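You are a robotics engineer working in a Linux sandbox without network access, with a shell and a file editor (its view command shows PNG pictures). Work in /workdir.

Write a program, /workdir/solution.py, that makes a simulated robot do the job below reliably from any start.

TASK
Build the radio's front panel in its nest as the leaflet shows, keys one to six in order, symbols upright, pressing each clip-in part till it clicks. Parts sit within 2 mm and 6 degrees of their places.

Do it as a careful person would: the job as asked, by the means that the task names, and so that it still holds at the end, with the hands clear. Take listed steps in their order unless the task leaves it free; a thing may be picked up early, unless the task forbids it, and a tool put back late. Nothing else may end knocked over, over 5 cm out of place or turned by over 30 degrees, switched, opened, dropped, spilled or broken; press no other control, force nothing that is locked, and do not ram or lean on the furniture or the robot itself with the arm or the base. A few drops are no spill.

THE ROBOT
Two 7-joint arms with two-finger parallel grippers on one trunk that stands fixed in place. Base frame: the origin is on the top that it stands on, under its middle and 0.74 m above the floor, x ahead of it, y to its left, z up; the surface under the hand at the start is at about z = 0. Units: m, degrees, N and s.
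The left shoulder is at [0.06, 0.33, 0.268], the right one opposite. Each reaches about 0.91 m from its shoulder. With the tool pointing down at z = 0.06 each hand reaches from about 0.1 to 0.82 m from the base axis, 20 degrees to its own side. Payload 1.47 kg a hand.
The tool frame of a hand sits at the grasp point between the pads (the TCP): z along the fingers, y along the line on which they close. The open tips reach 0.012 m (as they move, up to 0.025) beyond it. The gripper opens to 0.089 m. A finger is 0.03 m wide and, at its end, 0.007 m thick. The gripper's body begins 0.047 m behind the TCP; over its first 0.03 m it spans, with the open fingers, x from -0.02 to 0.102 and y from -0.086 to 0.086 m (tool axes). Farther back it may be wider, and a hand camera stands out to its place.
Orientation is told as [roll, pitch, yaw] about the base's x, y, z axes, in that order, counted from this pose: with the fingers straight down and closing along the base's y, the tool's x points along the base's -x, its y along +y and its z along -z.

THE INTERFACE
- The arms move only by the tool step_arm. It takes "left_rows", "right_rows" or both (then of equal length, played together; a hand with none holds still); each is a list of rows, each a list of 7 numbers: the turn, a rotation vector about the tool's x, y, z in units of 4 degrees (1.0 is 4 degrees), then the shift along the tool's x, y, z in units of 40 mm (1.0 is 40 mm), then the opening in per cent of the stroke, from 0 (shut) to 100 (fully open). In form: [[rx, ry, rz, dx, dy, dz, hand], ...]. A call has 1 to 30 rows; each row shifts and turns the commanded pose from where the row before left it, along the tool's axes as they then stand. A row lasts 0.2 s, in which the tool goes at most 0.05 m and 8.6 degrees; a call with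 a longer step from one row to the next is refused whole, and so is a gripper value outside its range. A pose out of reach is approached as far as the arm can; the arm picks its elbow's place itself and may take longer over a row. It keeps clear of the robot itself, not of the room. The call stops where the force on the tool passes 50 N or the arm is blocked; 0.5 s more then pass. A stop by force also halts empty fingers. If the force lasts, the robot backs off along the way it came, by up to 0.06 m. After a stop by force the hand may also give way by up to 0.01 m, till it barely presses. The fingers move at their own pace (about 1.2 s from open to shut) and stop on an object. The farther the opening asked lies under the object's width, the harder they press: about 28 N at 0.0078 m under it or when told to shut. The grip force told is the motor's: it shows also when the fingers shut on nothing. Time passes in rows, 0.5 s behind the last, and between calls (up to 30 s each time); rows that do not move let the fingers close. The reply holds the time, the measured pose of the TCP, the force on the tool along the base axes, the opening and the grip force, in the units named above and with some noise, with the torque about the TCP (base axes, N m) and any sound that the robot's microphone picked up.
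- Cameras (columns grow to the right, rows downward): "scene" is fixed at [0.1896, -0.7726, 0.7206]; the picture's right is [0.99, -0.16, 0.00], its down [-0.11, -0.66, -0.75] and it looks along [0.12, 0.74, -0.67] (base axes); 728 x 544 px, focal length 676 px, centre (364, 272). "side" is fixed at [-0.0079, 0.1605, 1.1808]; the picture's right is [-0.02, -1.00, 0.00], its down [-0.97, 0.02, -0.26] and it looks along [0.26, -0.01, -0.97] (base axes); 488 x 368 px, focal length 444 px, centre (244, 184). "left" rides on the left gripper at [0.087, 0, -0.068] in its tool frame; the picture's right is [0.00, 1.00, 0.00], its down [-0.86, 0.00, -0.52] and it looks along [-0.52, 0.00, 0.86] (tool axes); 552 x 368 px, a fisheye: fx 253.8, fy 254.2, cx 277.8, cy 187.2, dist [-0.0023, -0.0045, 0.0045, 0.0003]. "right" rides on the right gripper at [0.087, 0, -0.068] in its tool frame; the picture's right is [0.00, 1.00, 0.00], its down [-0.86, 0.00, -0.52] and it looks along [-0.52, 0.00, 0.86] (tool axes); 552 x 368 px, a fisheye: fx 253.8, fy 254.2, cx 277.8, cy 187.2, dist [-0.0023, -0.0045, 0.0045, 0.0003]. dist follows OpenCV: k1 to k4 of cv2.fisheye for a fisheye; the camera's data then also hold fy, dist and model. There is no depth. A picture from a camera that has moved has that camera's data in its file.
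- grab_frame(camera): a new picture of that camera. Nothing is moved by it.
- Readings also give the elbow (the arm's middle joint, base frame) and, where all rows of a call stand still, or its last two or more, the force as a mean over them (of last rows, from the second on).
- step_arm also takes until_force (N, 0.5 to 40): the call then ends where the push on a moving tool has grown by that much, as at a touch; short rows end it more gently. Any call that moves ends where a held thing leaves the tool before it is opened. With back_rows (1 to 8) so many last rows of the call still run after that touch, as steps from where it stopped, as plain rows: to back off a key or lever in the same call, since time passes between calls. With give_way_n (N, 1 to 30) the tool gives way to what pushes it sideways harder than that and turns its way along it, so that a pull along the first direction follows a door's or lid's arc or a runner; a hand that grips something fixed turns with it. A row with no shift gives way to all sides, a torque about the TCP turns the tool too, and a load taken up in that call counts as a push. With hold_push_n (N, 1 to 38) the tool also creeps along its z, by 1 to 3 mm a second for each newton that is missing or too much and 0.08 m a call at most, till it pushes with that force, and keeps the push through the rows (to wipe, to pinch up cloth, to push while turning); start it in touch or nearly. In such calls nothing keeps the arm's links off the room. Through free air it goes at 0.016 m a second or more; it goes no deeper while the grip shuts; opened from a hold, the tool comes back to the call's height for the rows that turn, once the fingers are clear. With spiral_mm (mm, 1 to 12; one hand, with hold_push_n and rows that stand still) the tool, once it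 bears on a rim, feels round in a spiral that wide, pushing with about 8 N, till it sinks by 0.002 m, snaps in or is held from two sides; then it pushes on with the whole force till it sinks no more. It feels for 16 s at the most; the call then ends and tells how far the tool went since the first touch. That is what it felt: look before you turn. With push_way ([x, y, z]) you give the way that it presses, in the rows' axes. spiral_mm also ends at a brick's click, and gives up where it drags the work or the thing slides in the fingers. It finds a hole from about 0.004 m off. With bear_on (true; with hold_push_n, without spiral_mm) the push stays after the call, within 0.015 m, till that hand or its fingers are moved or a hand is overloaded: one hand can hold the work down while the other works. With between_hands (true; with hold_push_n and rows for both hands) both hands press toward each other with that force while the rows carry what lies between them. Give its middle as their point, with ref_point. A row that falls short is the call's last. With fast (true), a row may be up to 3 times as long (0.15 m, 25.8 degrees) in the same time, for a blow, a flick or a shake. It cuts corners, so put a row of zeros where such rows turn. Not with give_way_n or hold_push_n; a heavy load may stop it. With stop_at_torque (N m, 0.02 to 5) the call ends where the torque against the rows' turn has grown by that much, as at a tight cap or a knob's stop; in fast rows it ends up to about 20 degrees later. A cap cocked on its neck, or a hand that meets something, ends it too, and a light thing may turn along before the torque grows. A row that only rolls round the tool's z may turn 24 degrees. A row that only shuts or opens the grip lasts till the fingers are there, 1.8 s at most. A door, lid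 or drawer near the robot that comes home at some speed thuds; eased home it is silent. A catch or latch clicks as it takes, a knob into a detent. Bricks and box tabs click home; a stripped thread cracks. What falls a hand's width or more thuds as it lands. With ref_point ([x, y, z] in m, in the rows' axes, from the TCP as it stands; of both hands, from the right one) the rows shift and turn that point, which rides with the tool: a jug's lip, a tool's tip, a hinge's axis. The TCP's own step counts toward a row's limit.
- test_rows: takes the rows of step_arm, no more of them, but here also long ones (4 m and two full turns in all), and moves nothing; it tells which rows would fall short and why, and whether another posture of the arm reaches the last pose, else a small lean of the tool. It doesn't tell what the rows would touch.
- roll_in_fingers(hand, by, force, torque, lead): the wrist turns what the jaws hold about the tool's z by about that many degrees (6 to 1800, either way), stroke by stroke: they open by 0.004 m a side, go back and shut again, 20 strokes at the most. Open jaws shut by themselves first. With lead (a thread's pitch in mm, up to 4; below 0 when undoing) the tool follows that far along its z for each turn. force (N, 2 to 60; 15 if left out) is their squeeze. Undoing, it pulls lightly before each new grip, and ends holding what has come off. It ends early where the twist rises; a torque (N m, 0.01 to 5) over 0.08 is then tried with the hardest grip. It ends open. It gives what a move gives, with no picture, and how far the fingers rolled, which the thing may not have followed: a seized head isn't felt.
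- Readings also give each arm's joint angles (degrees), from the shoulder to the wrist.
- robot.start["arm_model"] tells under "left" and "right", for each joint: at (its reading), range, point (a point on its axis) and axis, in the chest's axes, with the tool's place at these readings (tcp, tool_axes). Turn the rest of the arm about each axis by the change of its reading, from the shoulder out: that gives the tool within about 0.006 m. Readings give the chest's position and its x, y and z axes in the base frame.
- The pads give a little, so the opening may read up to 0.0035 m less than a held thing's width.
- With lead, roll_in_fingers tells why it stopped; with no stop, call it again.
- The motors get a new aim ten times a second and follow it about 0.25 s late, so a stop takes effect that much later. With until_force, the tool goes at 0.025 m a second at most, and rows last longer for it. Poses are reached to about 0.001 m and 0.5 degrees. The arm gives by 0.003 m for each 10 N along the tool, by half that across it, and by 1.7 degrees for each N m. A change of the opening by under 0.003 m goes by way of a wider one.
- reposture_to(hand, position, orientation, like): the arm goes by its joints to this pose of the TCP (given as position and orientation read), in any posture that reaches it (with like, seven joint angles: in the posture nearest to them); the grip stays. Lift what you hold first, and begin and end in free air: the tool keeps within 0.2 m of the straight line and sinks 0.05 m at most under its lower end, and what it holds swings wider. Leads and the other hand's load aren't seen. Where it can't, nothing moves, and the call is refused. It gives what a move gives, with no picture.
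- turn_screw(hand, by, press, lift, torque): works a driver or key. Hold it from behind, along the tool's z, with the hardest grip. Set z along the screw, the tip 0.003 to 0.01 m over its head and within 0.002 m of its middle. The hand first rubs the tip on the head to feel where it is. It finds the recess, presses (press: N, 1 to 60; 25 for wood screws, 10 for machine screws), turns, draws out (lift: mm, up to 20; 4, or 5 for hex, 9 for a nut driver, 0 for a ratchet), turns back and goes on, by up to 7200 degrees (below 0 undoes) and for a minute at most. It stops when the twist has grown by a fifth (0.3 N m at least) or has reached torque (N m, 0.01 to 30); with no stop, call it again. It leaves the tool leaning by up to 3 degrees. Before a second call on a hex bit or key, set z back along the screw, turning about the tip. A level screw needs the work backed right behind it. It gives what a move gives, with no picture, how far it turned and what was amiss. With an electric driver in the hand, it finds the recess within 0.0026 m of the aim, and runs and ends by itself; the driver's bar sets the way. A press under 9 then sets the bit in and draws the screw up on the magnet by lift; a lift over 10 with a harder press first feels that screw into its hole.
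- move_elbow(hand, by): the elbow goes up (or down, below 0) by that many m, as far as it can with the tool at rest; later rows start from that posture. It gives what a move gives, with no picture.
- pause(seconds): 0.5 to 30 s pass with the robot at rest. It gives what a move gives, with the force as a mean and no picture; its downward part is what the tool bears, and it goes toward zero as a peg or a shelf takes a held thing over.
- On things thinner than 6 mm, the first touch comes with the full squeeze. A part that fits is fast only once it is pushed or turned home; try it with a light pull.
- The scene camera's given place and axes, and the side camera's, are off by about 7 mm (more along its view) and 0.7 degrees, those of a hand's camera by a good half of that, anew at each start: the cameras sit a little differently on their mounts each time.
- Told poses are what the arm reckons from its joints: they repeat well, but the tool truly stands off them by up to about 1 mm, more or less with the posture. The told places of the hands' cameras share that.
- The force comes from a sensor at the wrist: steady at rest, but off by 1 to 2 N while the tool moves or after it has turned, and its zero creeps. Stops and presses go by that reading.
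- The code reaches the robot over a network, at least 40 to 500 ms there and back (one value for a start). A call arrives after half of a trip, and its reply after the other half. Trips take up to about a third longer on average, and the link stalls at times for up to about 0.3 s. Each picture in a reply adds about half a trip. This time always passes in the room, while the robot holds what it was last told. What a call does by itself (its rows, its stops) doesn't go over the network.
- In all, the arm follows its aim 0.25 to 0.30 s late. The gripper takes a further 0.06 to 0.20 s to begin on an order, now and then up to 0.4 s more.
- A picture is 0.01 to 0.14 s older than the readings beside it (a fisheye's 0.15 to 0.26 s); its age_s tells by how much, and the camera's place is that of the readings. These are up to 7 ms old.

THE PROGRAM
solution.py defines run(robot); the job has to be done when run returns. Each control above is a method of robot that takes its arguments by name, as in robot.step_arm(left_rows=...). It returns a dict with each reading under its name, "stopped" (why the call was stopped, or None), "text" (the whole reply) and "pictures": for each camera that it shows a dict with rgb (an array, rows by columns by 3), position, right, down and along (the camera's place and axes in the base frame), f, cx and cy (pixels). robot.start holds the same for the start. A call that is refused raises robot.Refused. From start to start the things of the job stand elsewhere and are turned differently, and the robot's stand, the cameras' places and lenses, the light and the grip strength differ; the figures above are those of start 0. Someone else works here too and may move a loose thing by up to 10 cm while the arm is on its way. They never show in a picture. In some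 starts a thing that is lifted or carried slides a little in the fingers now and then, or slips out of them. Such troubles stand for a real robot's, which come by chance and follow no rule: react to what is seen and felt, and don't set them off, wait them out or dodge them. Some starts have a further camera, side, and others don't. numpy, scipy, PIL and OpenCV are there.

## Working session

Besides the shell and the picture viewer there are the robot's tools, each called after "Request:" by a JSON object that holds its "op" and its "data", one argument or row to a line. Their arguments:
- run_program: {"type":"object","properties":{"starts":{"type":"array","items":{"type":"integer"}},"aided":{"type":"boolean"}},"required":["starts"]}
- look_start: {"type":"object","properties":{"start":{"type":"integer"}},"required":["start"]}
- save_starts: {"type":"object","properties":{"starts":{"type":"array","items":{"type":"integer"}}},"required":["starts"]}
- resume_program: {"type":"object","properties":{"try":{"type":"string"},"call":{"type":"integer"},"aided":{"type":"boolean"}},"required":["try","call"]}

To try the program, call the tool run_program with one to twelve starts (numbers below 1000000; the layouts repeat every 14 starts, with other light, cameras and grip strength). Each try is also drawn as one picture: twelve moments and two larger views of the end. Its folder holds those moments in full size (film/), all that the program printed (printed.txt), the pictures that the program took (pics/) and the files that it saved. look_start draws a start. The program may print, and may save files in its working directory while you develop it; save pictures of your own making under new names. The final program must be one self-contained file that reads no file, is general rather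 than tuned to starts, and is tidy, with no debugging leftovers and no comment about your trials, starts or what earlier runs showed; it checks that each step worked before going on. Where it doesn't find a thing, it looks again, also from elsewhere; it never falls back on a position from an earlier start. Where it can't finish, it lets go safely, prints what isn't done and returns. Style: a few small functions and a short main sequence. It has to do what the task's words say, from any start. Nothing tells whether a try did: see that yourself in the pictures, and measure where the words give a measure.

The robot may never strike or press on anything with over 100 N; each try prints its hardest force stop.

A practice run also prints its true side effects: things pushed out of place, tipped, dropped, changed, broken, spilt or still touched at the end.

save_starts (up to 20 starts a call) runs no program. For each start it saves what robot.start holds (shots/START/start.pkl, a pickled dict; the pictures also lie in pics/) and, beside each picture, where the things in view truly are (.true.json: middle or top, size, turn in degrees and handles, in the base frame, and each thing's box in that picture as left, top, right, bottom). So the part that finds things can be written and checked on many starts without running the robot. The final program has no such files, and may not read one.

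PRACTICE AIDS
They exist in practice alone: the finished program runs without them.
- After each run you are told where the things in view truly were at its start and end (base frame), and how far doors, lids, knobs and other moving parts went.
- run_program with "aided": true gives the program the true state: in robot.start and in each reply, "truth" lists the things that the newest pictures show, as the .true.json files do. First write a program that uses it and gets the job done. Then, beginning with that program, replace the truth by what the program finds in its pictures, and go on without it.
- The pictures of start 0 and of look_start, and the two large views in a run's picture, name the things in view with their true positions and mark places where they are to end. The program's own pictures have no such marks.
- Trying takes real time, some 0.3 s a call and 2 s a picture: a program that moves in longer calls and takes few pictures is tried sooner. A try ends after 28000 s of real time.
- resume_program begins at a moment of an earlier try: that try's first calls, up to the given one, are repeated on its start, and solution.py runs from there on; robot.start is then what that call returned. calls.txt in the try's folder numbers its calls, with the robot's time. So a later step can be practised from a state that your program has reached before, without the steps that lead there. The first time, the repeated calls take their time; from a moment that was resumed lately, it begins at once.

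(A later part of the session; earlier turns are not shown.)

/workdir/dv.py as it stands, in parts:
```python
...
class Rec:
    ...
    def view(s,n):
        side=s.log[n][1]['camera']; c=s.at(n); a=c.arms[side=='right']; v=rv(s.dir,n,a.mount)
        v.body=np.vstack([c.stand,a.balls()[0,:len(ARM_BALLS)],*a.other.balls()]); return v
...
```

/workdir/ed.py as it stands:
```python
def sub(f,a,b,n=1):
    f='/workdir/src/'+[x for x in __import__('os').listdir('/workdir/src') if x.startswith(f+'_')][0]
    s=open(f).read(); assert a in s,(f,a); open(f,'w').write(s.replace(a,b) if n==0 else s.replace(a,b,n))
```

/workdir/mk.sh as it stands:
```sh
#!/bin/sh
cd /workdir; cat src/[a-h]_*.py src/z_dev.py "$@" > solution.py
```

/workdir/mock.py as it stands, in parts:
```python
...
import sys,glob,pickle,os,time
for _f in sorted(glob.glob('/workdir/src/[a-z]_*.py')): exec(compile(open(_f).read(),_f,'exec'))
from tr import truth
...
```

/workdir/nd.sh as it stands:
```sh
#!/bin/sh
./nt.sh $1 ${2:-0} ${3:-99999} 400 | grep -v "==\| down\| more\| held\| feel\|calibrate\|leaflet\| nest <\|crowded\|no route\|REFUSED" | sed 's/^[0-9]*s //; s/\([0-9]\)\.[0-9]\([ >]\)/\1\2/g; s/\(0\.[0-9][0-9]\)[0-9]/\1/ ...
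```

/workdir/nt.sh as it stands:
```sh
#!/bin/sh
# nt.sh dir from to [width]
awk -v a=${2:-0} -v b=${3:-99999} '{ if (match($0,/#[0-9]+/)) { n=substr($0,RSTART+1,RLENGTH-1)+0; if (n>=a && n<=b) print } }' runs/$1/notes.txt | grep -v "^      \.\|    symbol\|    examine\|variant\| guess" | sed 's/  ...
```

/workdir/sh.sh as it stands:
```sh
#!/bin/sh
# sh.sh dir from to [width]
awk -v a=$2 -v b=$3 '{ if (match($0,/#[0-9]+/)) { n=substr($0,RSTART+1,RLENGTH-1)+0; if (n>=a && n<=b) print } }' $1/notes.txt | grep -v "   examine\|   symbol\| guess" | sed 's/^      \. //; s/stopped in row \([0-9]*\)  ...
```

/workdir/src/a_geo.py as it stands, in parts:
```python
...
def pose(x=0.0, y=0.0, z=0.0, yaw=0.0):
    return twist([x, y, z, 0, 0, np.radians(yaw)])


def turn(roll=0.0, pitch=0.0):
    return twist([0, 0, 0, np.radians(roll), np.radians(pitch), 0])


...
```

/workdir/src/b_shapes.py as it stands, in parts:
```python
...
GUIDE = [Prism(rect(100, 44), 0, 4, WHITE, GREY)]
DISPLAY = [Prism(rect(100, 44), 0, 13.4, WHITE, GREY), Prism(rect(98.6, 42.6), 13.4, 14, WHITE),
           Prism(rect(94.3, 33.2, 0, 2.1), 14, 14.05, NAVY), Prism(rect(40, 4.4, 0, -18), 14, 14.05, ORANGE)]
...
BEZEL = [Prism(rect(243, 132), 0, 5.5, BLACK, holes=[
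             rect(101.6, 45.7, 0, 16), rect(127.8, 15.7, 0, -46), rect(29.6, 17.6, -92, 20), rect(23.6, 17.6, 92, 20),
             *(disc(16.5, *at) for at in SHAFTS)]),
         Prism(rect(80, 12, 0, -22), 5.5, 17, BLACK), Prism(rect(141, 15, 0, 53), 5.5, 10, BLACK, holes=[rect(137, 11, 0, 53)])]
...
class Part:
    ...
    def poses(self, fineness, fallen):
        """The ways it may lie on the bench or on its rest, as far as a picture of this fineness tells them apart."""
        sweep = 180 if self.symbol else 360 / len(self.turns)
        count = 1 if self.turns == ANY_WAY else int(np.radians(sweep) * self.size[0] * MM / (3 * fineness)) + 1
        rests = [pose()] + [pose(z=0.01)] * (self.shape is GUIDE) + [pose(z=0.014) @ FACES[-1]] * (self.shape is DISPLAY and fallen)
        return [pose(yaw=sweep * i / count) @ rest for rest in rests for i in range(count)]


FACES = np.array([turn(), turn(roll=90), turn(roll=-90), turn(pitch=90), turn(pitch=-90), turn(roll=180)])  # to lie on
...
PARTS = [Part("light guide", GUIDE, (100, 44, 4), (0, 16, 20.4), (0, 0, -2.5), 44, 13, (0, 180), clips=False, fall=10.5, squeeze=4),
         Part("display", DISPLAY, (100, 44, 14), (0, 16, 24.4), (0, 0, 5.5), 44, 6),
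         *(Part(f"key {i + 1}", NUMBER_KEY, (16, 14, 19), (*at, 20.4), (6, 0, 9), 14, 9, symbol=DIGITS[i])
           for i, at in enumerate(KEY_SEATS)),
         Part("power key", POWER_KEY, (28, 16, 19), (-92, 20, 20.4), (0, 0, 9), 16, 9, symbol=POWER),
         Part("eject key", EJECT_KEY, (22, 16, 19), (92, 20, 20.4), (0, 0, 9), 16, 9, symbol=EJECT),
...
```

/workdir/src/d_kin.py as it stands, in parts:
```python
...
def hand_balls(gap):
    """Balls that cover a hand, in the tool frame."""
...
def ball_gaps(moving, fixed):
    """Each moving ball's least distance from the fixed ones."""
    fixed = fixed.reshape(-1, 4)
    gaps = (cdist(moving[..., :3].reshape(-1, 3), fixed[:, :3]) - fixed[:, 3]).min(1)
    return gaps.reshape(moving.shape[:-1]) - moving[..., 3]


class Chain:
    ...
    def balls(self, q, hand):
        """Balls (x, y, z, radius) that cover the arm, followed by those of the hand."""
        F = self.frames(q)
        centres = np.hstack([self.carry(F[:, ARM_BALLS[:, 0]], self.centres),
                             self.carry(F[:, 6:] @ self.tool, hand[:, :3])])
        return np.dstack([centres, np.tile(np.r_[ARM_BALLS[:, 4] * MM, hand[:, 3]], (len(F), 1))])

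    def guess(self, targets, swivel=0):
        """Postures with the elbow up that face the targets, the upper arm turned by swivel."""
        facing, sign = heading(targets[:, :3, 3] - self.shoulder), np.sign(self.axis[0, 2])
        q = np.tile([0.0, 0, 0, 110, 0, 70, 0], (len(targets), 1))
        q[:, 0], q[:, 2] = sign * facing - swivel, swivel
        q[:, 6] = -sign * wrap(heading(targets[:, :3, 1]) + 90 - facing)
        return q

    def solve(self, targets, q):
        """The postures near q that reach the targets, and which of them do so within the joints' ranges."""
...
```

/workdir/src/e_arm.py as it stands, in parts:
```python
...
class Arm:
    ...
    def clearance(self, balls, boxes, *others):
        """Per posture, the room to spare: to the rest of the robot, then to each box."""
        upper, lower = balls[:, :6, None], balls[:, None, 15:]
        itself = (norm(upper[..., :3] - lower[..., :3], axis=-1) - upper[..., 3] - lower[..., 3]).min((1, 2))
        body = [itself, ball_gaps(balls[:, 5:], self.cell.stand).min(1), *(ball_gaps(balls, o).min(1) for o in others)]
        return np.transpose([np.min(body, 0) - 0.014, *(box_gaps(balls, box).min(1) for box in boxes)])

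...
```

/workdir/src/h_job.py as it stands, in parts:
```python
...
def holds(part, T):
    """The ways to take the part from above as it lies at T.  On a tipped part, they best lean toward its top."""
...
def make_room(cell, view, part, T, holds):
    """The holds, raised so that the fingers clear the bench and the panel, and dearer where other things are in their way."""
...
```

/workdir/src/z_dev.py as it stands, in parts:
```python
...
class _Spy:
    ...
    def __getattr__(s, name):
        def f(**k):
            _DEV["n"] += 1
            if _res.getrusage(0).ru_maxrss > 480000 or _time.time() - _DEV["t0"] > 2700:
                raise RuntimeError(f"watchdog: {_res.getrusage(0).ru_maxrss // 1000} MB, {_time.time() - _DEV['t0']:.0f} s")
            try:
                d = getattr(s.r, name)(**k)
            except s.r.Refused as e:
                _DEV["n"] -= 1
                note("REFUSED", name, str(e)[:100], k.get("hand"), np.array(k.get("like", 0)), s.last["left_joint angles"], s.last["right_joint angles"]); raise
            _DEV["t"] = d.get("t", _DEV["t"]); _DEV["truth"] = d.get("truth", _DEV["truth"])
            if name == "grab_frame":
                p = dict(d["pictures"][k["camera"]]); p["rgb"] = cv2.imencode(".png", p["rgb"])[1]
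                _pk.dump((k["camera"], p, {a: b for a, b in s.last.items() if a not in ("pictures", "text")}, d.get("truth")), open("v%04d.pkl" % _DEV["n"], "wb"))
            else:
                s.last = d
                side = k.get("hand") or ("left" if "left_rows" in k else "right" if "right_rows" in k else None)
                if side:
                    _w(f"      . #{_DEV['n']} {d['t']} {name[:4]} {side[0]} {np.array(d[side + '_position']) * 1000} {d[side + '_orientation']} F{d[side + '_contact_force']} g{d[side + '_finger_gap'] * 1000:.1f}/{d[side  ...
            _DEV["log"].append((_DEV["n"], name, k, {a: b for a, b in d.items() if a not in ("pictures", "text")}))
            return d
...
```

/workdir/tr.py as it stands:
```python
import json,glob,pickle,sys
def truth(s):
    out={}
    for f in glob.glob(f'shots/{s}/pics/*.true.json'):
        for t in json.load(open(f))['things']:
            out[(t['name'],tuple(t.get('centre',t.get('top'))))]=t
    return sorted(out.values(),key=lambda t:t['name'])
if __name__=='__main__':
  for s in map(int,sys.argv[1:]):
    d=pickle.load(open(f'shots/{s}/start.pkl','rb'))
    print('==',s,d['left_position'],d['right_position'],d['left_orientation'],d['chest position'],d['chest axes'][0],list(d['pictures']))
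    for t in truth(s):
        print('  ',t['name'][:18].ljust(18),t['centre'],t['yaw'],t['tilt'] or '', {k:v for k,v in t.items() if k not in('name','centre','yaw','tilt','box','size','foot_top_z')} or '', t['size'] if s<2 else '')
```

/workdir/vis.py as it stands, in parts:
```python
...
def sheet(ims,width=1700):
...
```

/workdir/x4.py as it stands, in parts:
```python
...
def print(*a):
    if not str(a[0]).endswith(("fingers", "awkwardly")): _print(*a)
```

```bash
cd /workdir && python3 - <<'E'
from ed import sub
sub('b','''        rests = [pose()] + [pose(z=0.01)] * (self.shape is GUIDE) + [pose(z=0.014) @ FACES[-1]] * (self.shape is DISPLAY and fallen)
''','''        rests = [pose(), pose(z=0.01)] if self.shape is GUIDE else [pose()]
        if fallen and self.shape in (DISPLAY, BEZEL):
            rests.append(pose(z=0.014) @ turn(roll=180))
''')
sub('z','> 480000','> (480000 if __name__ != "__main__" else 900000)')
E
(timeout 570 python3 mock.py 6 > /tmp/m6.txt 2>&1 &) ; timeout 570 python3 mock.py 0 | tail -12; tail -12 /tmp/m6.txt; sed -n 10,30p /tmp/mock0/prof.txt | awk '{print $1,$2,$4,$6}' | sed 's#/workdir/src/##'
```

```text
The front panel is built.
dev: robot time 354.1 real 139 cpu 137 MB 370
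1 0.000 139.066 z_dev.py:69(run)
1 0.000 139.063 h_job.py:286(run)
16 0.000 112.869 h_job.py:262(fit)
16 0.001 112.865 h_job.py:242(attempt)
16 0.001 89.117 g_find.py:153(find)
32 0.211 52.632 f_cell.py:130(look)
16 0.001 44.050 g_find.py:138(inspect)
2354 1.558 42.310 c_vision.py:179(likeness)
19 0.002 39.292 g_find.py:91(best_guess)
81 0.138 32.829 f_cell.py:100(reach)
4525 3.770 27.724 b_shapes.py:54(trace)
347 0.053 26.111 z_dev.py:39(f)
1 0.000 26.001 h_job.py:232(set_up)
50 0.003 25.799 e_arm.py:190(picture)
47 0.022 25.743 f_cell.py:45(hints)
50 2.993 24.947 /workdir/mock.py:44(grab_frame)
34085 2.895 22.887 b_shapes.py:37(cast)
16 0.006 20.358 h_job.py:76(pick)
55 0.081 18.911 c_vision.py:190(match)
42378 14.709 18.874 b_shapes.py:39(span)
1057 2.389 18.699 d_kin.py:85(solve)
```

```bash
cd /workdir && sleep 45; cat /tmp/m6.txt | tail; grep -c . /tmp/mock6/notes.txt; grep "TROUBLE\|done" /tmp/mock6/notes.txt | tail -4; pkill -f mock.py; ./mk.sh
```

```text
329
212s #218  done 
227s #235  done 
247s #253  done 
263s #266 TROUBLE it is not in the fingers
```

Request:
{"op": "run_program", "data": {
  "starts": [168,169,171,176,179,180,181],
  "aided": true
}}

```text
start 168: the program ran to its end; ended at 1033 s after 572 calls; force stops 0; side effects: none; picture: runs/024_start168/film.png
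truly, at the start (base frame, m): white light guide middle [0.39, -0.192, 0.012], turned -108.0 degrees; silver knob ring middle [0.168, 0.331, 0.004], turned -47.0 degrees; silver knob ring middle [0.135, 0.424, 0.004], turned -3.0 degrees; display middle [0.408, 0.137, 0.007], turned 68.0 degrees; number one key middle [0.149, -0.005, 0.01], turned -47.0 degrees; number two key middle [0.434, 0.045, 0.01], turned -74.0 degrees; number three key middle [0.205, -0.154, 0.01], turned -109.0 degrees; number four key middle [0.2, 0.01, 0.01], turned -120.0 degrees; number five key middle [0.291, -0.115, 0.01], turned -72.0 degrees; number six key middle [0.244, -0.078, 0.01], turned -91.0 degrees; red power key middle [0.175, -0.052, 0.01], turned -65.0 degrees; blue eject key middle [0.174, -0.232, 0.01], turned 47.0 degrees; black bezel middle [0.398, 0.531, 0.009], turned 180.0 degrees; silver slot trim middle [0.361, 0.382, 0.006], turned 56.0 degrees; black fascia knob middle [0.156, 0.078, 0.01], turned 6.0 degrees; black fascia knob middle [0.4, -0.369, 0.01], turned -71.0 degrees
truly, at the end (base frame, m): white light guide middle [0.303, 0.17, 0.022], turned -90.0 degrees; silver knob ring middle [0.255, 0.074, 0.038], turned -80.0 degrees; silver knob ring middle [0.255, 0.266, 0.038], turned -71.0 degrees; display middle [0.303, 0.17, 0.031], turned -90.0 degrees; number one key middle [0.241, 0.225, 0.03], turned -90.0 degrees; number two key middle [0.241, 0.203, 0.03], turned -90.0 degrees; number three key middle [0.241, 0.181, 0.03], turned -90.0 degrees; number four key middle [0.241, 0.159, 0.03], turned -90.0 degrees; number five key middle [0.241, 0.137, 0.03], turned -90.0 degrees; number six key middle [0.241, 0.115, 0.03], turned -90.0 degrees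; red power key middle [0.307, 0.262, 0.03], turned -90.0 degrees; blue eject key middle [0.307, 0.078, 0.03], turned -90.0 degrees; black bezel middle [0.287, 0.17, 0.037], turned -90.0 degrees; silver slot trim middle [0.34, 0.17, 0.04], turned 90.0 degrees; black fascia knob middle [0.255, 0.074, 0.048], turned -7.0 degrees; black fascia knob middle [0.255, 0.266, 0.048], turned 9.0 degrees
key 6: it is not to be seen
left ring: no hand can get there
The front panel is built.
dev: robot time 1033.2 real 1418 cpu 266 MB 368

start 169: the program ran to its end; ended at 761 s after 381 calls; force stops 0; side effects: none; picture: runs/024_start169/film.png
truly, at the start (base frame, m): white light guide middle [0.616, -0.361, 0.012], turned -58.0 degrees; silver knob ring middle [-0.065, -0.116, 0.004], turned 173.0 degrees; silver knob ring middle [0.085, -0.146, 0.004], turned 110.0 degrees; display middle [0.709, -0.264, 0.007], turned 179.0 degrees; number one key middle [0.389, -0.352, 0.01], turned -96.0 degrees; number two key middle [0.426, -0.12, 0.01], turned -76.0 degrees; number three key middle [0.537, -0.275, 0.01], turned -133.0 degrees; number four key middle [0.353, -0.388, 0.01], turned -72.0 degrees; number five key middle [0.42, -0.291, 0.01], turned 37.0 degrees; number six key middle [0.547, -0.23, 0.01], turned -40.0 degrees; red power key middle [0.347, -0.455, 0.01], turned -30.0 degrees; blue eject key middle [0.511, -0.491, 0.01], turned -45.0 degrees; black bezel middle [0.188, 0.206, 0.009], turned 20.0 degrees; silver slot trim middle [0.171, -0.307, 0.006], turned -54.0 degrees; black fascia knob middle [0.479, -0.537, 0.01], turned 165.0 degrees; black fascia knob middle [0.269, -0.392, 0.01], turned -12.0 degrees
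truly, at the end (base frame, m): white light guide middle [0.306, -0.161, 0.022], turned -45.0 degrees; silver knob ring middle [0.34, -0.263, 0.038], turned 106.0 degrees; silver knob ring middle [0.204, -0.127, 0.038], turned 104.0 degrees; display middle [0.306, -0.16, 0.031], turned -45.0 degrees; number one key middle [0.223, -0.165, 0.03], turned -45.0 degrees; number two key middle [0.239, -0.181, 0.03], turned -46.0 degrees; number three key middle [0.255, -0.197, 0.03], turned -45.0 degrees; number four key middle [0.27, -0.212, 0.03], turned -45.0 degrees; number five key middle [0.286, -0.228, 0.03], turned -46.0 degrees; number six key middle [0.301, -0.243, 0.03], turned -45.0 degrees; red power key middle [0.244, -0.093, 0.03], turned -45.0 degrees; blue eject key middle [0.374, -0.223, 0.03], turned -45.0 degrees; black bezel middle [0.295, -0.172, 0.037], turned -45.0 degrees; silver slot trim middle [0.332, -0.134, 0.04], turned -45.0 degrees; black fascia knob middle [0.204, -0.127, 0.048], turned -83.0 degrees; black fascia knob middle [0.34, -0.262, 0.048], turned 11.0 degrees
slot trim: it lies awkwardly
The front panel is built.
dev: robot time 761.0 real 1016 cpu 134 MB 371

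start 171: the program ran to its end; ended at 695 s after 382 calls; force stops 0; side effects: none; picture: runs/024_start171/film.png
truly, at the start (base frame, m): white light guide middle [0.371, -0.213, 0.012], turned -91.0 degrees; silver knob ring middle [0.215, 0.478, 0.004], turned 162.0 degrees; silver knob ring middle [0.233, 0.619, 0.004], turned -136.0 degrees; display middle [0.436, 0.058, 0.007], turned -94.0 degrees; number one key middle [0.135, -0.053, 0.01], turned 68.0 degrees; number two key middle [0.329, -0.027, 0.01], turned -99.0 degrees; number three key middle [0.307, -0.153, 0.01], turned 89.0 degrees; number four key middle [0.224, -0.057, 0.01], turned -96.0 degrees; number five key middle [0.144, -0.145, 0.01], turned -84.0 degrees; number six key middle [0.327, -0.095, 0.01], turned -64.0 degrees; red power key middle [0.259, -0.118, 0.01], turned -60.0 degrees; blue eject key middle [0.386, -0.048, 0.01], turned -49.0 degrees; black bezel middle [0.405, 0.502, 0.009], turned -93.0 degrees; silver slot trim middle [0.15, 0.259, 0.006], turned -76.0 degrees; black fascia knob middle [0.374, -0.113, 0.01], turned -27.0 degrees; black fascia knob middle [0.494, -0.121, 0.01], turned 104.0 degrees
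truly, at the end (base frame, m): white light guide middle [0.303, 0.17, 0.022], turned -90.0 degrees; silver knob ring middle [0.255, 0.266, 0.038], turned 122.0 degrees; silver knob ring middle [0.255, 0.074, 0.038], turned 117.0 degrees; display middle [0.303, 0.17, 0.031], turned -90.0 degrees; number one key middle [0.241, 0.225, 0.03], turned -90.0 degrees; number two key middle [0.241, 0.203, 0.03], turned -90.0 degrees; number three key middle [0.241, 0.181, 0.03], turned -90.0 degrees; number four key middle [0.241, 0.159, 0.03], turned -90.0 degrees; number five key middle [0.241, 0.137, 0.03], turned -89.0 degrees; number six key middle [0.241, 0.115, 0.03], turned -90.0 degrees; red power key middle [0.307, 0.262, 0.03], turned -90.0 degrees; blue eject key middle [0.307, 0.078, 0.03], turned -90.0 degrees; black bezel middle [0.287, 0.17, 0.037], turned -90.0 degrees; silver slot trim middle [0.34, 0.17, 0.04], turned -90.0 degrees; black fascia knob middle [0.255, 0.266, 0.048], turned 61.0 degrees; black fascia knob middle [0.255, 0.074, 0.048], turned 136.0 degrees
key 1: it lies awkwardly
The front panel is built.
dev: robot time 694.6 real 919 cpu 103 MB 369

start 176: the program ran to its end; ended at 1090 s after 563 calls; force stops 0; side effects: none; picture: runs/024_start176/film.png
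truly, at the start (base frame, m): white light guide middle [0.637, -0.375, 0.012], turned -57.0 degrees; silver knob ring middle [-0.173, 0.023, 0.004], turned 67.0 degrees; silver knob ring middle [0.026, -0.097, 0.004], turned 27.0 degrees; display middle [0.239, -0.369, 0.007], turned 30.0 degrees; number one key middle [0.327, -0.376, 0.01], turned -15.0 degrees; number two key middle [0.488, -0.231, 0.01], turned -47.0 degrees; number three key middle [0.416, -0.372, 0.01], turned -51.0 degrees; number four key middle [0.442, -0.294, 0.01], turned -7.0 degrees; number five key middle [0.465, -0.261, 0.01], turned -126.0 degrees; number six key middle [0.523, -0.35, 0.01], turned -69.0 degrees; red power key middle [0.602, -0.435, 0.01], turned -115.0 degrees; blue eject key middle [0.544, -0.312, 0.01], turned 140.0 degrees; black bezel middle [0.154, 0.129, 0.009], turned -37.0 degrees; silver slot trim middle [0.368, -0.084, 0.006], turned -25.0 degrees; black fascia knob middle [0.343, -0.518, 0.01], turned -27.0 degrees; black fascia knob middle [0.402, -0.451, 0.01], turned 173.0 degrees
truly, at the end (base frame, m): white light guide middle [0.306, -0.161, 0.022], turned -45.0 degrees; silver knob ring middle [0.341, -0.262, 0.038], turned -98.0 degrees; silver knob ring middle [0.205, -0.127, 0.038], turned 56.0 degrees; display middle [0.306, -0.16, 0.031], turned -45.0 degrees; number one key middle [0.223, -0.165, 0.03], turned -45.0 degrees; number two key middle [0.239, -0.181, 0.03], turned -45.0 degrees; number three key middle [0.255, -0.197, 0.03], turned -45.0 degrees; number four key middle [0.27, -0.212, 0.03], turned -45.0 degrees; number five key middle [0.286, -0.228, 0.03], turned -45.0 degrees; number six key middle [0.301, -0.243, 0.03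], turned -45.0 degrees; red power key middle [0.244, -0.093, 0.03], turned -45.0 degrees; blue eject key middle [0.374, -0.223, 0.03], turned -45.0 degrees; black bezel middle [0.295, -0.172, 0.037], turned -45.0 degrees; silver slot trim middle [0.332, -0.134, 0.04], turned -45.0 degrees; black fascia knob middle [0.34, -0.262, 0.048], turned 33.0 degrees; black fascia knob middle [0.204, -0.127, 0.048], turned -121.0 degrees
right ring: it is not to be seen
The front panel is built.
dev: robot time 1089.6 real 1537 cpu 313 MB 373

start 179: the program ran to its end; ended at 807 s after 367 calls; force stops 0; side effects: none; picture: runs/024_start179/film.png
truly, at the start (base frame, m): white light guide middle [0.388, -0.181, 0.012], turned -91.0 degrees; silver knob ring middle [0.253, 0.423, 0.004], turned -168.0 degrees; silver knob ring middle [0.142, 0.567, 0.004], turned -100.0 degrees; display middle [0.408, -0.045, 0.007], turned 84.0 degrees; number one key middle [0.211, -0.067, 0.01], turned -82.0 degrees; number two key middle [0.436, 0.057, 0.01], turned -126.0 degrees; number three key middle [0.256, -0.08, 0.01], turned -83.0 degrees; number four key middle [0.257, -0.026, 0.01], turned -83.0 degrees; number five key middle [0.216, -0.147, 0.01], turned -91.0 degrees; number six key middle [0.346, -0.051, 0.01], turned -71.0 degrees; red power key middle [0.147, -0.138, 0.01], turned -78.0 degrees; blue eject key middle [0.319, -0.163, 0.01], turned -80.0 degrees; black bezel middle [0.533, 0.469, 0.009], turned 55.0 degrees; silver slot trim middle [0.248, 0.571, 0.006], turned 102.0 degrees; black fascia knob middle [0.146, 0.037, 0.01], turned -94.0 degrees; black fascia knob middle [0.158, -0.086, 0.01], turned -113.0 degrees
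truly, at the end (base frame, m): white light guide middle [0.303, 0.17, 0.022], turned -90.0 degrees; silver knob ring middle [0.255, 0.266, 0.038], turned 156.0 degrees; silver knob ring middle [0.255, 0.074, 0.038], turned 117.0 degrees; display middle [0.303, 0.17, 0.031], turned -90.0 degrees; number one key middle [0.241, 0.225, 0.03], turned -90.0 degrees; number two key middle [0.241, 0.203, 0.03], turned -90.0 degrees; number three key middle [0.241, 0.181, 0.03], turned -90.0 degrees; number four key middle [0.241, 0.159, 0.03], turned -90.0 degrees; number five key middle [0.241, 0.137, 0.03], turned -90.0 degrees; number six key middle [0.241, 0.115, 0.03], turned -91.0 degrees; red power key middle [0.307, 0.262, 0.03], turned -90.0 degrees; blue eject key middle [0.307, 0.078, 0.03], turned -90.0 degrees; black bezel middle [0.287, 0.17, 0.037], turned -90.0 degrees; silver slot trim middle [0.34, 0.17, 0.04], turned 90.0 degrees; black fascia knob middle [0.255, 0.074, 0.048], turned -132.0 degrees; black fascia knob middle [0.255, 0.266, 0.048], turned -129.0 degrees
The front panel is built.
dev: robot time 806.6 real 1001 cpu 117 MB 368

start 180: the program ran to its end; ended at 767 s after 381 calls; force stops 0; side effects: none; picture: runs/024_start180/film.png
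truly, at the start (base frame, m): white light guide middle [0.376, -0.184, 0.012], turned -94.0 degrees; silver knob ring middle [0.419, 0.208, 0.004], turned -74.0 degrees; silver knob ring middle [0.221, 0.623, 0.004], turned -122.0 degrees; display middle [0.115, 0.205, 0.007], turned -122.0 degrees; number one key middle [0.375, -0.027, 0.01], turned -73.0 degrees; number two key middle [0.423, 0.046, 0.01], turned -113.0 degrees; number three key middle [0.223, -0.138, 0.01], turned 62.0 degrees; number four key middle [0.161, 0.082, 0.01], turned -66.0 degrees; number five key middle [0.369, -0.094, 0.01], turned -107.0 degrees; number six key middle [0.309, -0.117, 0.01], turned -64.0 degrees; red power key middle [0.295, -0.165, 0.01], turned -77.0 degrees; blue eject key middle [0.209, -0.085, 0.01], turned 107.0 degrees; black bezel middle [0.393, 0.472, 0.009], turned -92.0 degrees; silver slot trim middle [0.19, 0.431, 0.006], turned 11.0 degrees; black fascia knob middle [0.417, -0.076, 0.01], turned -120.0 degrees; black fascia knob middle [0.156, -0.143, 0.01], turned -125.0 degrees
truly, at the end (base frame, m): white light guide middle [0.303, 0.17, 0.022], turned -90.0 degrees; silver knob ring middle [0.255, 0.074, 0.038], turned -125.0 degrees; silver knob ring middle [0.255, 0.266, 0.038], turned 72.0 degrees; display middle [0.303, 0.17, 0.031], turned -90.0 degrees; number one key middle [0.241, 0.225, 0.03], turned -90.0 degrees; number two key middle [0.241, 0.203, 0.03], turned -90.0 degrees; number three key middle [0.241, 0.181, 0.03], turned -90.0 degrees; number four key middle [0.241, 0.159, 0.03], turned -90.0 degrees; number five key middle [0.241, 0.137, 0.03], turned -90.0 degrees; number six key middle [0.241, 0.115, 0.03], turned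 -90.0 degrees; red power key middle [0.307, 0.262, 0.03], turned -90.0 degrees; blue eject key middle [0.307, 0.078, 0.03], turned -90.0 degrees; black bezel middle [0.287, 0.17, 0.037], turned -90.0 degrees; silver slot trim middle [0.34, 0.17, 0.04], turned -90.0 degrees; black fascia knob middle [0.255, 0.074, 0.048], turned -110.0 degrees; black fascia knob middle [0.255, 0.266, 0.048], turned -109.0 degrees
The front panel is built.
dev: robot time 766.7 real 998 cpu 123 MB 371

start 181: the program ran to its end; ended at 914 s after 479 calls; force stops 0; side effects: none; picture: runs/024_start181/film.png
truly, at the start (base frame, m): white light guide middle [0.624, -0.362, 0.012], turned -55.0 degrees; silver knob ring middle [-0.069, -0.06, 0.004], turned -172.0 degrees; silver knob ring middle [-0.046, 0.225, 0.004], turned 177.0 degrees; display middle [0.414, -0.093, 0.007], turned 163.0 degrees; number one key middle [0.389, -0.403, 0.01], turned -44.0 degrees; number two key middle [0.512, -0.253, 0.01], turned -58.0 degrees; number three key middle [0.447, -0.307, 0.01], turned -16.0 degrees; number four key middle [0.411, -0.321, 0.01], turned -15.0 degrees; number five key middle [0.394, -0.478, 0.01], turned -155.0 degrees; number six key middle [0.372, -0.345, 0.01], turned -21.0 degrees; red power key middle [0.495, -0.387, 0.01], turned -15.0 degrees; blue eject key middle [0.534, -0.32, 0.01], turned -38.0 degrees; black bezel middle [0.13, 0.096, 0.009], turned 150.0 degrees; silver slot trim middle [-0.037, -0.155, 0.006], turned 17.0 degrees; black fascia knob middle [0.569, -0.488, 0.01], turned -12.0 degrees; black fascia knob middle [0.608, -0.255, 0.01], turned -52.0 degrees
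truly, at the end (base frame, m): white light guide middle [0.306, -0.161, 0.022], turned -45.0 degrees; silver knob ring middle [-0.069, -0.06, 0.004], turned -172.0 degrees; silver knob ring middle [-0.046, 0.225, 0.004], turned 177.0 degrees; display middle [0.306, -0.16, 0.031], turned -45.0 degrees; number one key middle [0.223, -0.165, 0.03], turned -45.0 degrees; number two key middle [0.239, -0.181, 0.03], turned -45.0 degrees; number three key middle [0.255, -0.197, 0.03], turned -45.0 degrees; number four key middle [0.27, -0.212, 0.03], turned -45.0 degrees; number five key middle [0.286, -0.228, 0.03], turned -45.0 degrees; number six key middle [0.301, -0.243, 0.03], turned -45.0 degrees; red power key middle [0.244, -0.093, 0.03], turned -45.0 degrees; blue eject key middle [0.374, -0.223, 0.03], turned -45.0 degrees; black bezel middle [0.295, -0.172, 0.037], turned -45.0 degrees; silver slot trim middle [0.332, -0.134, 0.04], turned -45.0 degrees; black fascia knob middle [0.569, -0.488, 0.01], turned -12.0 degrees; black fascia knob middle [0.608, -0.255, 0.01], turned -52.0 degrees
slot trim: it does not go into its seat
left ring: no hand can get there
left ring: no hand can get there
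left ring: no hand can get there
left ring: no hand can get there
left ring: no hand can get there
left ring: no hand can get there
left ring: no hand can get there
left ring: no hand can get there
left ring: no hand can get there
left ring: no hand can get there
left ring: no hand can get there
left ring: no hand can get there
Stopped, as the left ring could not be fitted.  Not done: left ring, right ring, left knob, right knob.
dev: robot time 914.3 real 1289 cpu 209 MB 368
```

```bash
cd /workdir; ./nd.sh 024_start181 290 99999 150 | head -40; grep -n "no route\|crowded\|REFUSED" runs/024_start181/notes.txt | tail -5 | cut -c1-200
```

```text
#294 !! it does not go into its seat T[ 243 -403 6] -135 0
#297 close <243 -402 0|0 0 44> 0.97 0.75 1 0 T[ 243 -403 6] -135 0
#301 hover <244 -402 6|0 0 44> 0.66 right <-0 -0 34 | 0 15 0> 12.500 True T[ 243 -403 6] -135 0
#313 done T[ 332 -134 40] -45 0
#317 close <-68 -60 0|0 0 -0> 0.98 0.97 1 0 T[-69 -60 4] -172 0 T[-46 225 4] 177 0
#317 !! no hand can get there T[-69 -60 4] -172 0 T[-46 225 4] 177 0
#320 close <-68 -60 0|0 0 -0> 0.98 0.97 1 0 T[-69 -60 4] -172 0 T[-46 225 4] 177 0
#320 !! no hand can get there T[-69 -60 4] -172 0 T[-46 225 4] 177 0
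#323 close <-68 -60 0|0 0 -0> 0.98 0.97 1 0 T[-69 -60 4] -172 0 T[-46 225 4] 177 0
#323 !! no hand can get there T[-69 -60 4] -172 0 T[-46 225 4] 177 0
#326 close <-68 -60 0|0 0 -0> 0.98 0.97 1 0 T[-69 -60 4] -172 0 T[-46 225 4] 177 0
#343 study <-68 -60 4|-14 -1 0> 0.60 0.66 0 0 T[-69 -60 4] -172 0 T[-46 225 4] 177 0
#343 !! no hand can get there T[-69 -60 4] -172 0 T[-46 225 4] 177 0
#346 close <-68 -59 0|0 0 -2> 0.98 0.97 1 0 T[-69 -60 4] -172 0 T[-46 225 4] 177 0
#360 study <-68 -60 4|-0 7 62> 0.68 0.63 0 0 T[-69 -60 4] -172 0 T[-46 225 4] 177 0
#360 !! no hand can get there T[-69 -60 4] -172 0 T[-46 225 4] 177 0
#363 close <-68 -59 0|0 0 -3> 0.98 0.97 1 0 T[-69 -60 4] -172 0 T[-46 225 4] 177 0
#377 study <-68 -60 5|7 2 151> 0.69 0.69 0 0 T[-69 -60 4] -172 0 T[-46 225 4] 177 0
#377 !! no hand can get there T[-69 -60 4] -172 0 T[-46 225 4] 177 0
#380 close <-68 -60 0|0 0 -3> 0.98 0.97 1 0 T[-69 -60 4] -172 0 T[-46 225 4] 177 0
#394 study <-68 -60 4|-2 8 64> 0.69 0.62 0 0 T[-69 -60 4] -172 0 T[-46 225 4] 177 0
#394 !! no hand can get there T[-69 -60 4] -172 0 T[-46 225 4] 177 0
#397 close <-68 -60 0|0 0 -2> 0.98 0.97 1 0 T[-69 -60 4] -172 0 T[-46 225 4] 177 0
#411 study <-68 -59 4|-1 2 -91> 0.63 0.66 0 0 T[-69 -60 4] -172 0 T[-46 225 4] 177 0
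#411 !! no hand can get there T[-69 -60 4] -172 0 T[-46 225 4] 177 0
#414 close <-68 -60 0|0 0 -1> 0.98 0.97 1 0 T[-69 -60 4] -172 0 T[-46 225 4] 177 0
#428 study <-68 -60 3|-3 -1 6> 0.64 0.55 0 0 T[-69 -60 4] -172 0 T[-46 225 4] 177 0
#428 !! no hand can get there T[-69 -60 4] -172 0 T[-46 225 4] 177 0
#431 close <-68 -59 0|0 0 -2> 0.98 0.97 1 0 T[-69 -60 4] -172 0 T[-46 225 4] 177 0
#445 study <-68 -60 4|7 -0 165> 0.66 0.63 0 0 T[-69 -60 4] -172 0 T[-46 225 4] 177 0
#445 !! no hand can get there T[-69 -60 4] -172 0 T[-46 225 4] 177 0
#448 close <-68 -60 0|0 0 -2> 0.98 0.97 1 0 T[-69 -60 4] -172 0 T[-46 225 4] 177 0
#462 study <-68 -59 4|-1 2 -93> 0.63 0.64 0 0 T[-69 -60 4] -172 0 T[-46 225 4] 177 0
#462 !! no hand can get there T[-69 -60 4] -172 0 T[-46 225 4] 177 0
#465 close <-68 -59 0|0 0 -3> 0.98 0.97 1 0 T[-69 -60 4] -172 0 T[-46 225 4] 177 0
#479 study <-68 -60 4|5 1 165> 0.68 0.64 0 0 T[-69 -60 4] -172 0 T[-46 225 4] 177 0
#479 !! no hand can get there T[-69 -60 4] -172 0 T[-46 225 4] 177 0
415:618s #332 no route left [31.9  5.4 -2.1 85.5  0.5 89.  -0.4] [117.88 -24.91  12.42 153.36 -30.34  44.94 -89.77] 0.003
416:618s #332 no route left [31.9  5.4 -2.1 85.5  0.5 89.  -0.4] [  90.61  -31.78   39.71  154.66   -9.5    40.05 -105.52] 0.003
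417:618s #332 no route left [31.9  5.4 -2.1 85.5  0.5 89.  -0.4] [145.95 -24.68 -14.26 151.94 -43.22  51.67 -80.02] 0.003
```

```bash
cd /workdir && awk '/== key 6/{f=1} /== power/{f=0} f' runs/024_start168/notes.txt | grep -v "^      \.\|variant" | cut -c1-150 | head -50
```

```text
334s #191 == key 6 
334s #191     symbol 0.931 0.747
334s #191     examine <245.5 -78.0 0.0 | 0.0 0.0 84.7> 1.259
334s #191  guess 1.259 [ 0.25 -0.08  0.01] 0.578 [ 0.6  -0.3   0.01]
338s #194  close <232.2 -96.0 0.0 | 0.0 0.0 30.1> 0.000 0.380 0.227 0.291  TRUE [343. -76.  10.] -91.0 0
338s #194     examine <488.9 -435.7 0.0 | 0.0 0.0 0.0> 0.477
338s #194     symbol 0.282 0.371
338s #194     examine <190.4 778.0 0.0 | 0.0 0.0 169.4> 0.613
338s #194     symbol 0.287 0.417
338s #194     examine <414.7 589.2 0.0 | 0.0 0.0 0.0> 0.513
338s #194     examine <378.7 589.2 0.0 | 0.0 0.0 0.0> 0.492
338s #194  guess 0.613 [0.19 0.78 0.01] 0.492 [ 0.04 -0.28  0.01]
346s #197     examine <488.9 -435.7 0.0 | 0.0 0.0 0.0> 0.477
346s #197     symbol 0.282 0.371
346s #197     examine <190.4 778.0 0.0 | 0.0 0.0 169.4> 0.613
346s #197     symbol 0.287 0.417
346s #197     examine <414.7 589.2 0.0 | 0.0 0.0 0.0> 0.513
346s #197     examine <378.7 589.2 0.0 | 0.0 0.0 0.0> 0.492
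346s #197  guess 0.613 [0.19 0.78 0.01] 0.581 [ 0.61 -0.3   0.01]
354s #201     symbol 0.282 0.371
354s #201     examine <190.4 778.0 0.0 | 0.0 0.0 169.4> 0.613
354s #201     symbol 0.287 0.417
354s #201     examine <414.7 589.2 0.0 | 0.0 0.0 0.0> 0.513
354s #201     examine <378.7 589.2 0.0 | 0.0 0.0 0.0> 0.492
354s #201     symbol 0.263 0.319
354s #201     examine <405.8 -367.8 0.0 | 0.0 0.0 148.2> 0.696
354s #201  guess 0.696 [ 0.41 -0.37  0.01] 0.675 [0.05 0.46 0.01]
360s #204     examine <-36.6 777.7 0.0 | 0.0 0.0 0.0> 0.456
360s #204     symbol 0.282 0.371
360s #204     examine <190.4 778.0 0.0 | 0.0 0.0 169.4> 0.613
360s #204     symbol 0.287 0.417
360s #204     examine <414.7 589.2 0.0 | 0.0 0.0 0.0> 0.513
360s #204     examine <378.7 589.2 0.0 | 0.0 0.0 0.0> 0.492
360s #204     symbol 0.263 0.319
360s #204     examine <405.8 -367.8 0.0 | 0.0 0.0 148.2> 0.696
360s #204  guess 0.696 [ 0.41 -0.37  0.01] 0.695 [0.61 0.47 0.01]
367s #207     examine <-36.6 777.7 0.0 | 0.0 0.0 0.0> 0.456
367s #207     symbol 0.282 0.371
367s #207     examine <190.4 778.0 0.0 | 0.0 0.0 169.4> 0.613
367s #207     symbol 0.327 0.422
367s #207     examine <405.7 589.2 0.0 | 0.0 0.0 10.6> 0.503
367s #207     examine <355.7 590.2 0.0 | 0.0 0.0 10.6> 0.478
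367s #207     symbol 0.425 0.503
367s #207     examine <511.7 581.4 0.0 | 0.0 0.0 0.0> 0.616
367s #207     symbol 0.263 0.319
367s #207     examine <405.8 -367.8 0.0 | 0.0 0.0 148.2> 0.696
367s #207     symbol 0.335 0.434
367s #207     examine <411.7 589.3 0.0 | 0.0 0.0 169.4> 0.540
367s #207  guess 0.696 [ 0.41 -0.37  0.01] 0.303 [ 0.05 -0.34  0.01]
372s #210  close <400.4 -369.9 0.0 | 0.0 0.0 -20.2> 0.606 0.563 0.222 0.309  TRUE [343. -76.  10.] -91.0 0
```

```bash
cd /workdir && cat > t17.py <<'E'
from dv import *
R=Rec('024_start181'); v=R.view(317); c=R.cell; part=PARTS[12]; T=pose(-.0685,-.060)
H=list(holds(part,T)); H2=make_room(c,v,part,T,H); tools=pose(z=0.002)@np.array([T@h.tool for h in H2]); hand=hand_balls(0.051)
rows=[]
for a in c.arms:
  for sw in (0,-30,30,-60,60):
    ab,r=a.chain.solve(pose(z=0.072)@tools,a.chain.guess(tools,sw)); th,lo=a.chain.solve(tools,ab)
    hi,low=a.chain.balls(ab,hand),a.chain.balls(th,hand)
    sh,sl=a.clearance(hi,c.airspace),a.clearance(low,c.solids)
    for i in np.flatnonzero(r&lo): rows.append((min(sh[i].min(),sl[i].min()+.01),a.side,sw,i,sh[i,0],sl[i,0],ball_gaps(hi[i,5:],c.stand).argmin()+5,ball_gaps(low[i,5:],c.stand).argmin()+5,H2[i].cost,th[i]))
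for r in sorted(rows,key=lambda r:-r[0])[:12]: print('%.0f'%(r[0]*1000),r[1:3],(r[3]//5*18,(0,-15,15,-30,30)[r[3]%5]),'%.0f %.0f'%(r[4]*1000,r[5]*1000),*r[6:8],'%.0f'%r[8],r[9].round())
cv2.imwrite('v/a.png',sheet([R.view(n).raw[...,::-1] for n in R.pics if n in (317,) or 330<n<344][:4],1200))
E
python3 t17.py | sed 's/np.int64//'
```

```text
-10 ('right', -60) ((90), -30) -10 -10 43 43 38 [ 145.   -9.  -34.  167. -118.   17.  -45.]
-10 ('left', 30) ((90), -30) -10 -10 43 43 38 [ 80.  32.  26. 112.  -6.  68.  20.]
-10 ('left', 60) ((90), -30) -10 -10 43 43 38 [ 59.  42.  51. 111. -23.  72.  33.]
-11 ('right', -60) ((90), -15) -11 -18 43 27 19 [155.  -9. -50. 167. -69.  11. -98.]
-11 ('right', -30) ((90), -15) -11 -18 43 27 19 [ 119.   -7.  -13.  169.  -58.    7. -106.]
-11 ('right', 0) ((90), -15) -11 -18 43 27 19 [  82.   -9.   31.  172.  -30.    2. -127.]
-11 ('right', 30) ((90), -15) -11 -18 43 27 19 [  73.  -11.   51.  173.    8.    1. -153.]
-17 ('left', 0) ((108), -30) -17 -18 43 13 38 [104.  27.  -3. 115.  17.  66.  18.]
-17 ('left', 0) ((288), 30) -17 -18 34 28 38 [ 104.   27.   -3.  115.   17.   66. -162.]
-17 ('left', 30) ((108), -30) -17 -17 43 54 38 [ 78.  29.  25. 116.   3.  64.  28.]
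-17 ('left', 30) ((288), 30) -17 -18 34 28 38 [  78.   29.   25.  116.    3.   64. -152.]
-17 ('left', 60) ((108), -30) -17 -17 43 54 38 [ 56.  38.  48. 115. -13.  65.  41.]
```

View /workdir/v/a.png

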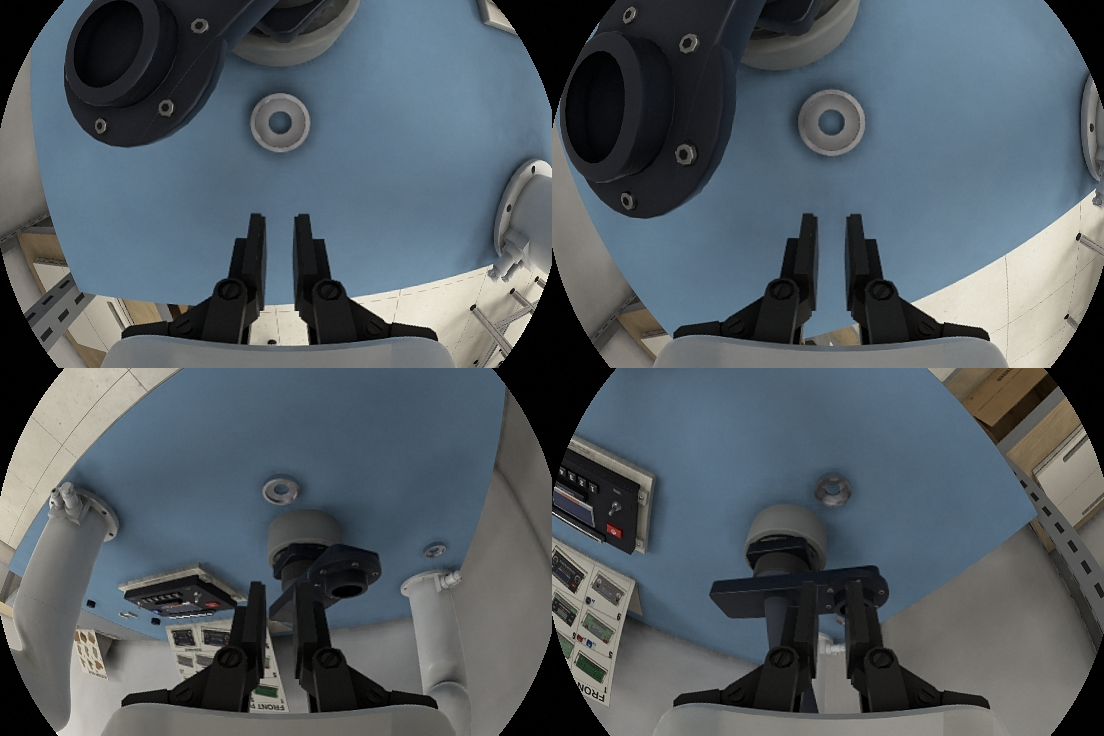

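```bash
cd /workdir && ./sh.sh runs/024_start181 272 292 175 | grep -v variant; awk '/== left ring/{f=1} /== right ring/{f=0} f' runs/024_start168/notes.txt | grep -v "^      \.\|variant\|examine" | cut -c1-170 | head -16
```

```text
#272 498.7 step r [ -43.1 -156.5   34.4] [-0.1, 15.1, -163.0] F[0.2, 0.1, 0.1] g19.6/0.1  
#273 500.2 step r [ -43.1 -156.6   34.4] [-0.1, 15.1, -163.0] F[0.2, 0.2, 0.1] g10.1/28.1  
#274 502.1 step r [ -43.1 -156.8  105.6] [-0.1, 15.1, -162.9] F[-0.1, 0.2, -0.4] g10.1/27.9  
#275 505.2 repo r [ 334.5 -136.1  106.4] [0.1, 15.2, 134.4] F[0.4, -0.3, 0.0] g10.1/28.0  
#276 506.5 step r [ 334.3 -135.8   80.6] [0.1, 15.2, 134.5] F[0.6, -0.4, 0.2] g10.1/28.1  
#277 507.3 step r [ 334.5 -135.4   76.5] [0.1, 15.2, 134.5] F[0.5, -0.3, -0.1] g10.1/28.0  
#278 509.8 step r [ 334.1 -135.2   71.9] [0.1, 15.3, 134.5] F[-0.6, 0.2, 1.0] g10.1/28.5 UF9 
510s #278  down [-0.04  0.3   3.3 ]  TRUE [ 338. -140.   43.] -45.0 1
#279 511.7 step r [ 334.2 -135.4   70.4] [0.1, 15.2, 134.6] F[-0.7, -0.7, 1.1] g10.1/27.6 UF7 
512s #279  more <0.4 -0.1 -1.7 | -0.1 0.1 -0.2> 15 snapsnapsnap
#280 514.0 step r [ 334.2 -135.1   70.4] [0.2, 15.2, 134.6] F[-1.7, -0.7, 2.1] g10.1/27.7 UF8 
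514s #280  more <0.2 -0.3 -1.8 | -0.2 0.1 -0.2> 21 snapsnapsnap
#281 517.2 step r [ 333.9 -134.5   68.7] [0.2, 15.2, 134.7] F[-1.4, -0.8, 1.4] g10.1/27.5 UF13 
517s #281  more <-0.8 -0.5 -0.3 | -0.2 0.1 -0.3> 28 snapsnapsnap
#282 534.5 step r [ 338.3 -141.1   68.6] [-1.0, 15.4, 134.4] F[-1.4, 2.0, 8.0] g10.1/27.9  
534s #282  spiral [ 4.16 -5.6   0.  ]  TRUE [ 343. -145.   42.] -45.0 2
#283 536.6 step r [ 338.8 -141.6   68.9] [-1.0, 15.4, 134.4] F[0.3, 1.8, 1.1] g10.1/27.6 UF7 
537s #283  more <7.4 0.9 1.7 | 0.9 0.3 -0.0> 15 snapsnapsnap
#284 539.5 step r [ 338.8 -141.5   68.9] [-1.0, 15.4, 134.4] F[1.0, 0.8, 1.4] g10.1/28.1 UF11 
540s #284  more <7.4 0.9 1.7 | 0.9 0.3 -0.0> 21 snapsnapsnap
#285 543.0 step r [ 338.9 -141.1   68.8] [-0.8, 15.3, 134.5] F[-0.6, -0.5, 3.1] g10.1/27.6 UF14 
543s #285  more <7.1 0.5 1.7 | 0.7 0.2 -0.1> 28 snapsnapsnap
#286 544.4 step r [ 334.2 -134.9  105.9] [-0.9, 15.4, 134.5] F[0.2, -0.1, -0.3] g10.1/28.0  
#287 546.9 repo r [ 246.7 -399.1  106.3] [-0.1, 15.3, 45.0] F[2.1, -0.7, -1.2] g10.1/27.6  
#288 548.2 step r [ 246.7 -398.7   58.9] [0.1, 15.0, 45.1] F[2.1, -0.9, -0.9] g10.1/28.1  
#289 552.1 step r [ 247.9 -398.6   34.2] [0.1, 14.9, 45.1] F[-0.4, 0.0, 0.9] g10.1/28.4 UF14 
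#290 553.4 step r [ 248.  -398.6   34.2] [0.1, 14.9, 45.1] F[-0.1, 0.1, 0.0] g19.9/0.0  
#291 555.0 step r [ 259.4 -386.6   97.9] [0.1, 14.9, 45.1] F[-0.1, 0.0, -0.1] g19.9/0.1  
555s #291  put down [ 0.25 -0.4   0.01] 0.139  TRUE [ 243. -403.    6.] -135.0 0
#292 557.4 repo r [ 281.5 -341.2  186.3] [-0.3, 16.2, 59.9] F[-0.5, 0.3, -0.3] g19.9/0.0  
840s #428 == left ring 
840s #428  guess 0.925 [0.17 0.33 0.  ] 0.555 [0.36 0.38 0.01]
845s #431  close <168.1 330.9 0.0 | 0.0 0.0 -1.4> 0.979 0.970 1 0  TRUE [168. 331.   4.] -47.0 0  TRUE [135. 424.   4.] -3.0 0
845s #431 REFUSED reposture_to it found no way there; nothing moved left [ -0.07 -37.19   0.53 170.4   -0.22  76.79  -0.96] [-16.3, -40.7, -6.2, 174.1, 1.3, 61.4, -161.0]
849s #432 REFUSED reposture_to it found no way there; nothing moved left [ -0.07 -37.19   0.53 170.4   -0.22  76.79  -0.96] [-9.6, -41.5, -2.1, 171.2, 0.3, 72.6, -81.9] [
850s #433 REFUSED reposture_to it found no way there; nothing moved left [ -0.07 -37.19   0.53 170.4   -0.22  76.79  -0.96] [-4.6, -41.0, -1.5, 169.8, -0.4, 77.4, -41.3] 
850s #433 REFUSED reposture_to it found no way there; nothing moved left [-24.42 -40.97  27.99 169.99  13.82  78.7  -15.22] [-4.6, -41.0, -1.5, 169.8, -0.4, 77.4, -41.3] 
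852s #434 REFUSED reposture_to it found no way there; nothing moved left [-24.42 -40.97  27.99 169.99  13.82  78.7  -15.22] [-14.0, -42.5, 12.5, 169.5, 6.3, 80.0, -28.0] 
853s #435 REFUSED reposture_to it found no way there; nothing moved left [-24.42 -40.97  27.99 169.99  13.82  78.7  -15.22] [-17.4, -43.2, 18.2, 169.0, 8.9, 81.6, -20.6] 
853s #435 REFUSED reposture_to it found no way there; nothing moved left [ 24.34 -40.67 -26.97 169.97 -14.17  78.81  13.21] [-17.4, -43.2, 18.2, 169.0, 8.9, 81.6, -20.6] 
855s #436 REFUSED reposture_to it found no way there; nothing moved left [ 24.34 -40.67 -26.97 169.97 -14.17  78.81  13.21] [3.7, -43.4, -4.3, 169.8, -2.5, 81.3, -3.5] [1
856s #437 REFUSED reposture_to it found no way there; nothing moved left [ 24.34 -40.67 -26.97 169.97 -14.17  78.81  13.21] [12.7, -43.6, -13.9, 169.3, -7.4, 82.2, 4.0] [
862s #439 REFUSED reposture_to it found no way there; nothing moved right [75.94 50.83  0.58 62.72 15.09 70.38 72.08] [4.1, 5.3, -4.3, 85.7, 0.2, 88.8, -0.1] [54.7, -48.7
864s #440 REFUSED reposture_to it found no way there; nothing moved right [75.94 50.83  0.58 62.72 15.09 70.38 72.08] [4.0, 5.3, -4.3, 85.8, 0.2, 88.8, -0.2] [65.8, -6.7,
865s #441 REFUSED reposture_to it found no way there; nothing moved right [75.94 50.83  0.58 62.72 15.09 70.38 72.08] [4.0, 5.3, -4.3, 85.8, 0.2, 88.8, -0.2] [66.3, 4.7, 
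867s #442 REFUSED reposture_to it found no way there; nothing moved right [ 90.68  53.84 -26.4   61.33  36.81  75.74  63.1 ] [-0.3, -24.0, 0.3, 115.3, 0.0, 88.5, 0.0] [66
```

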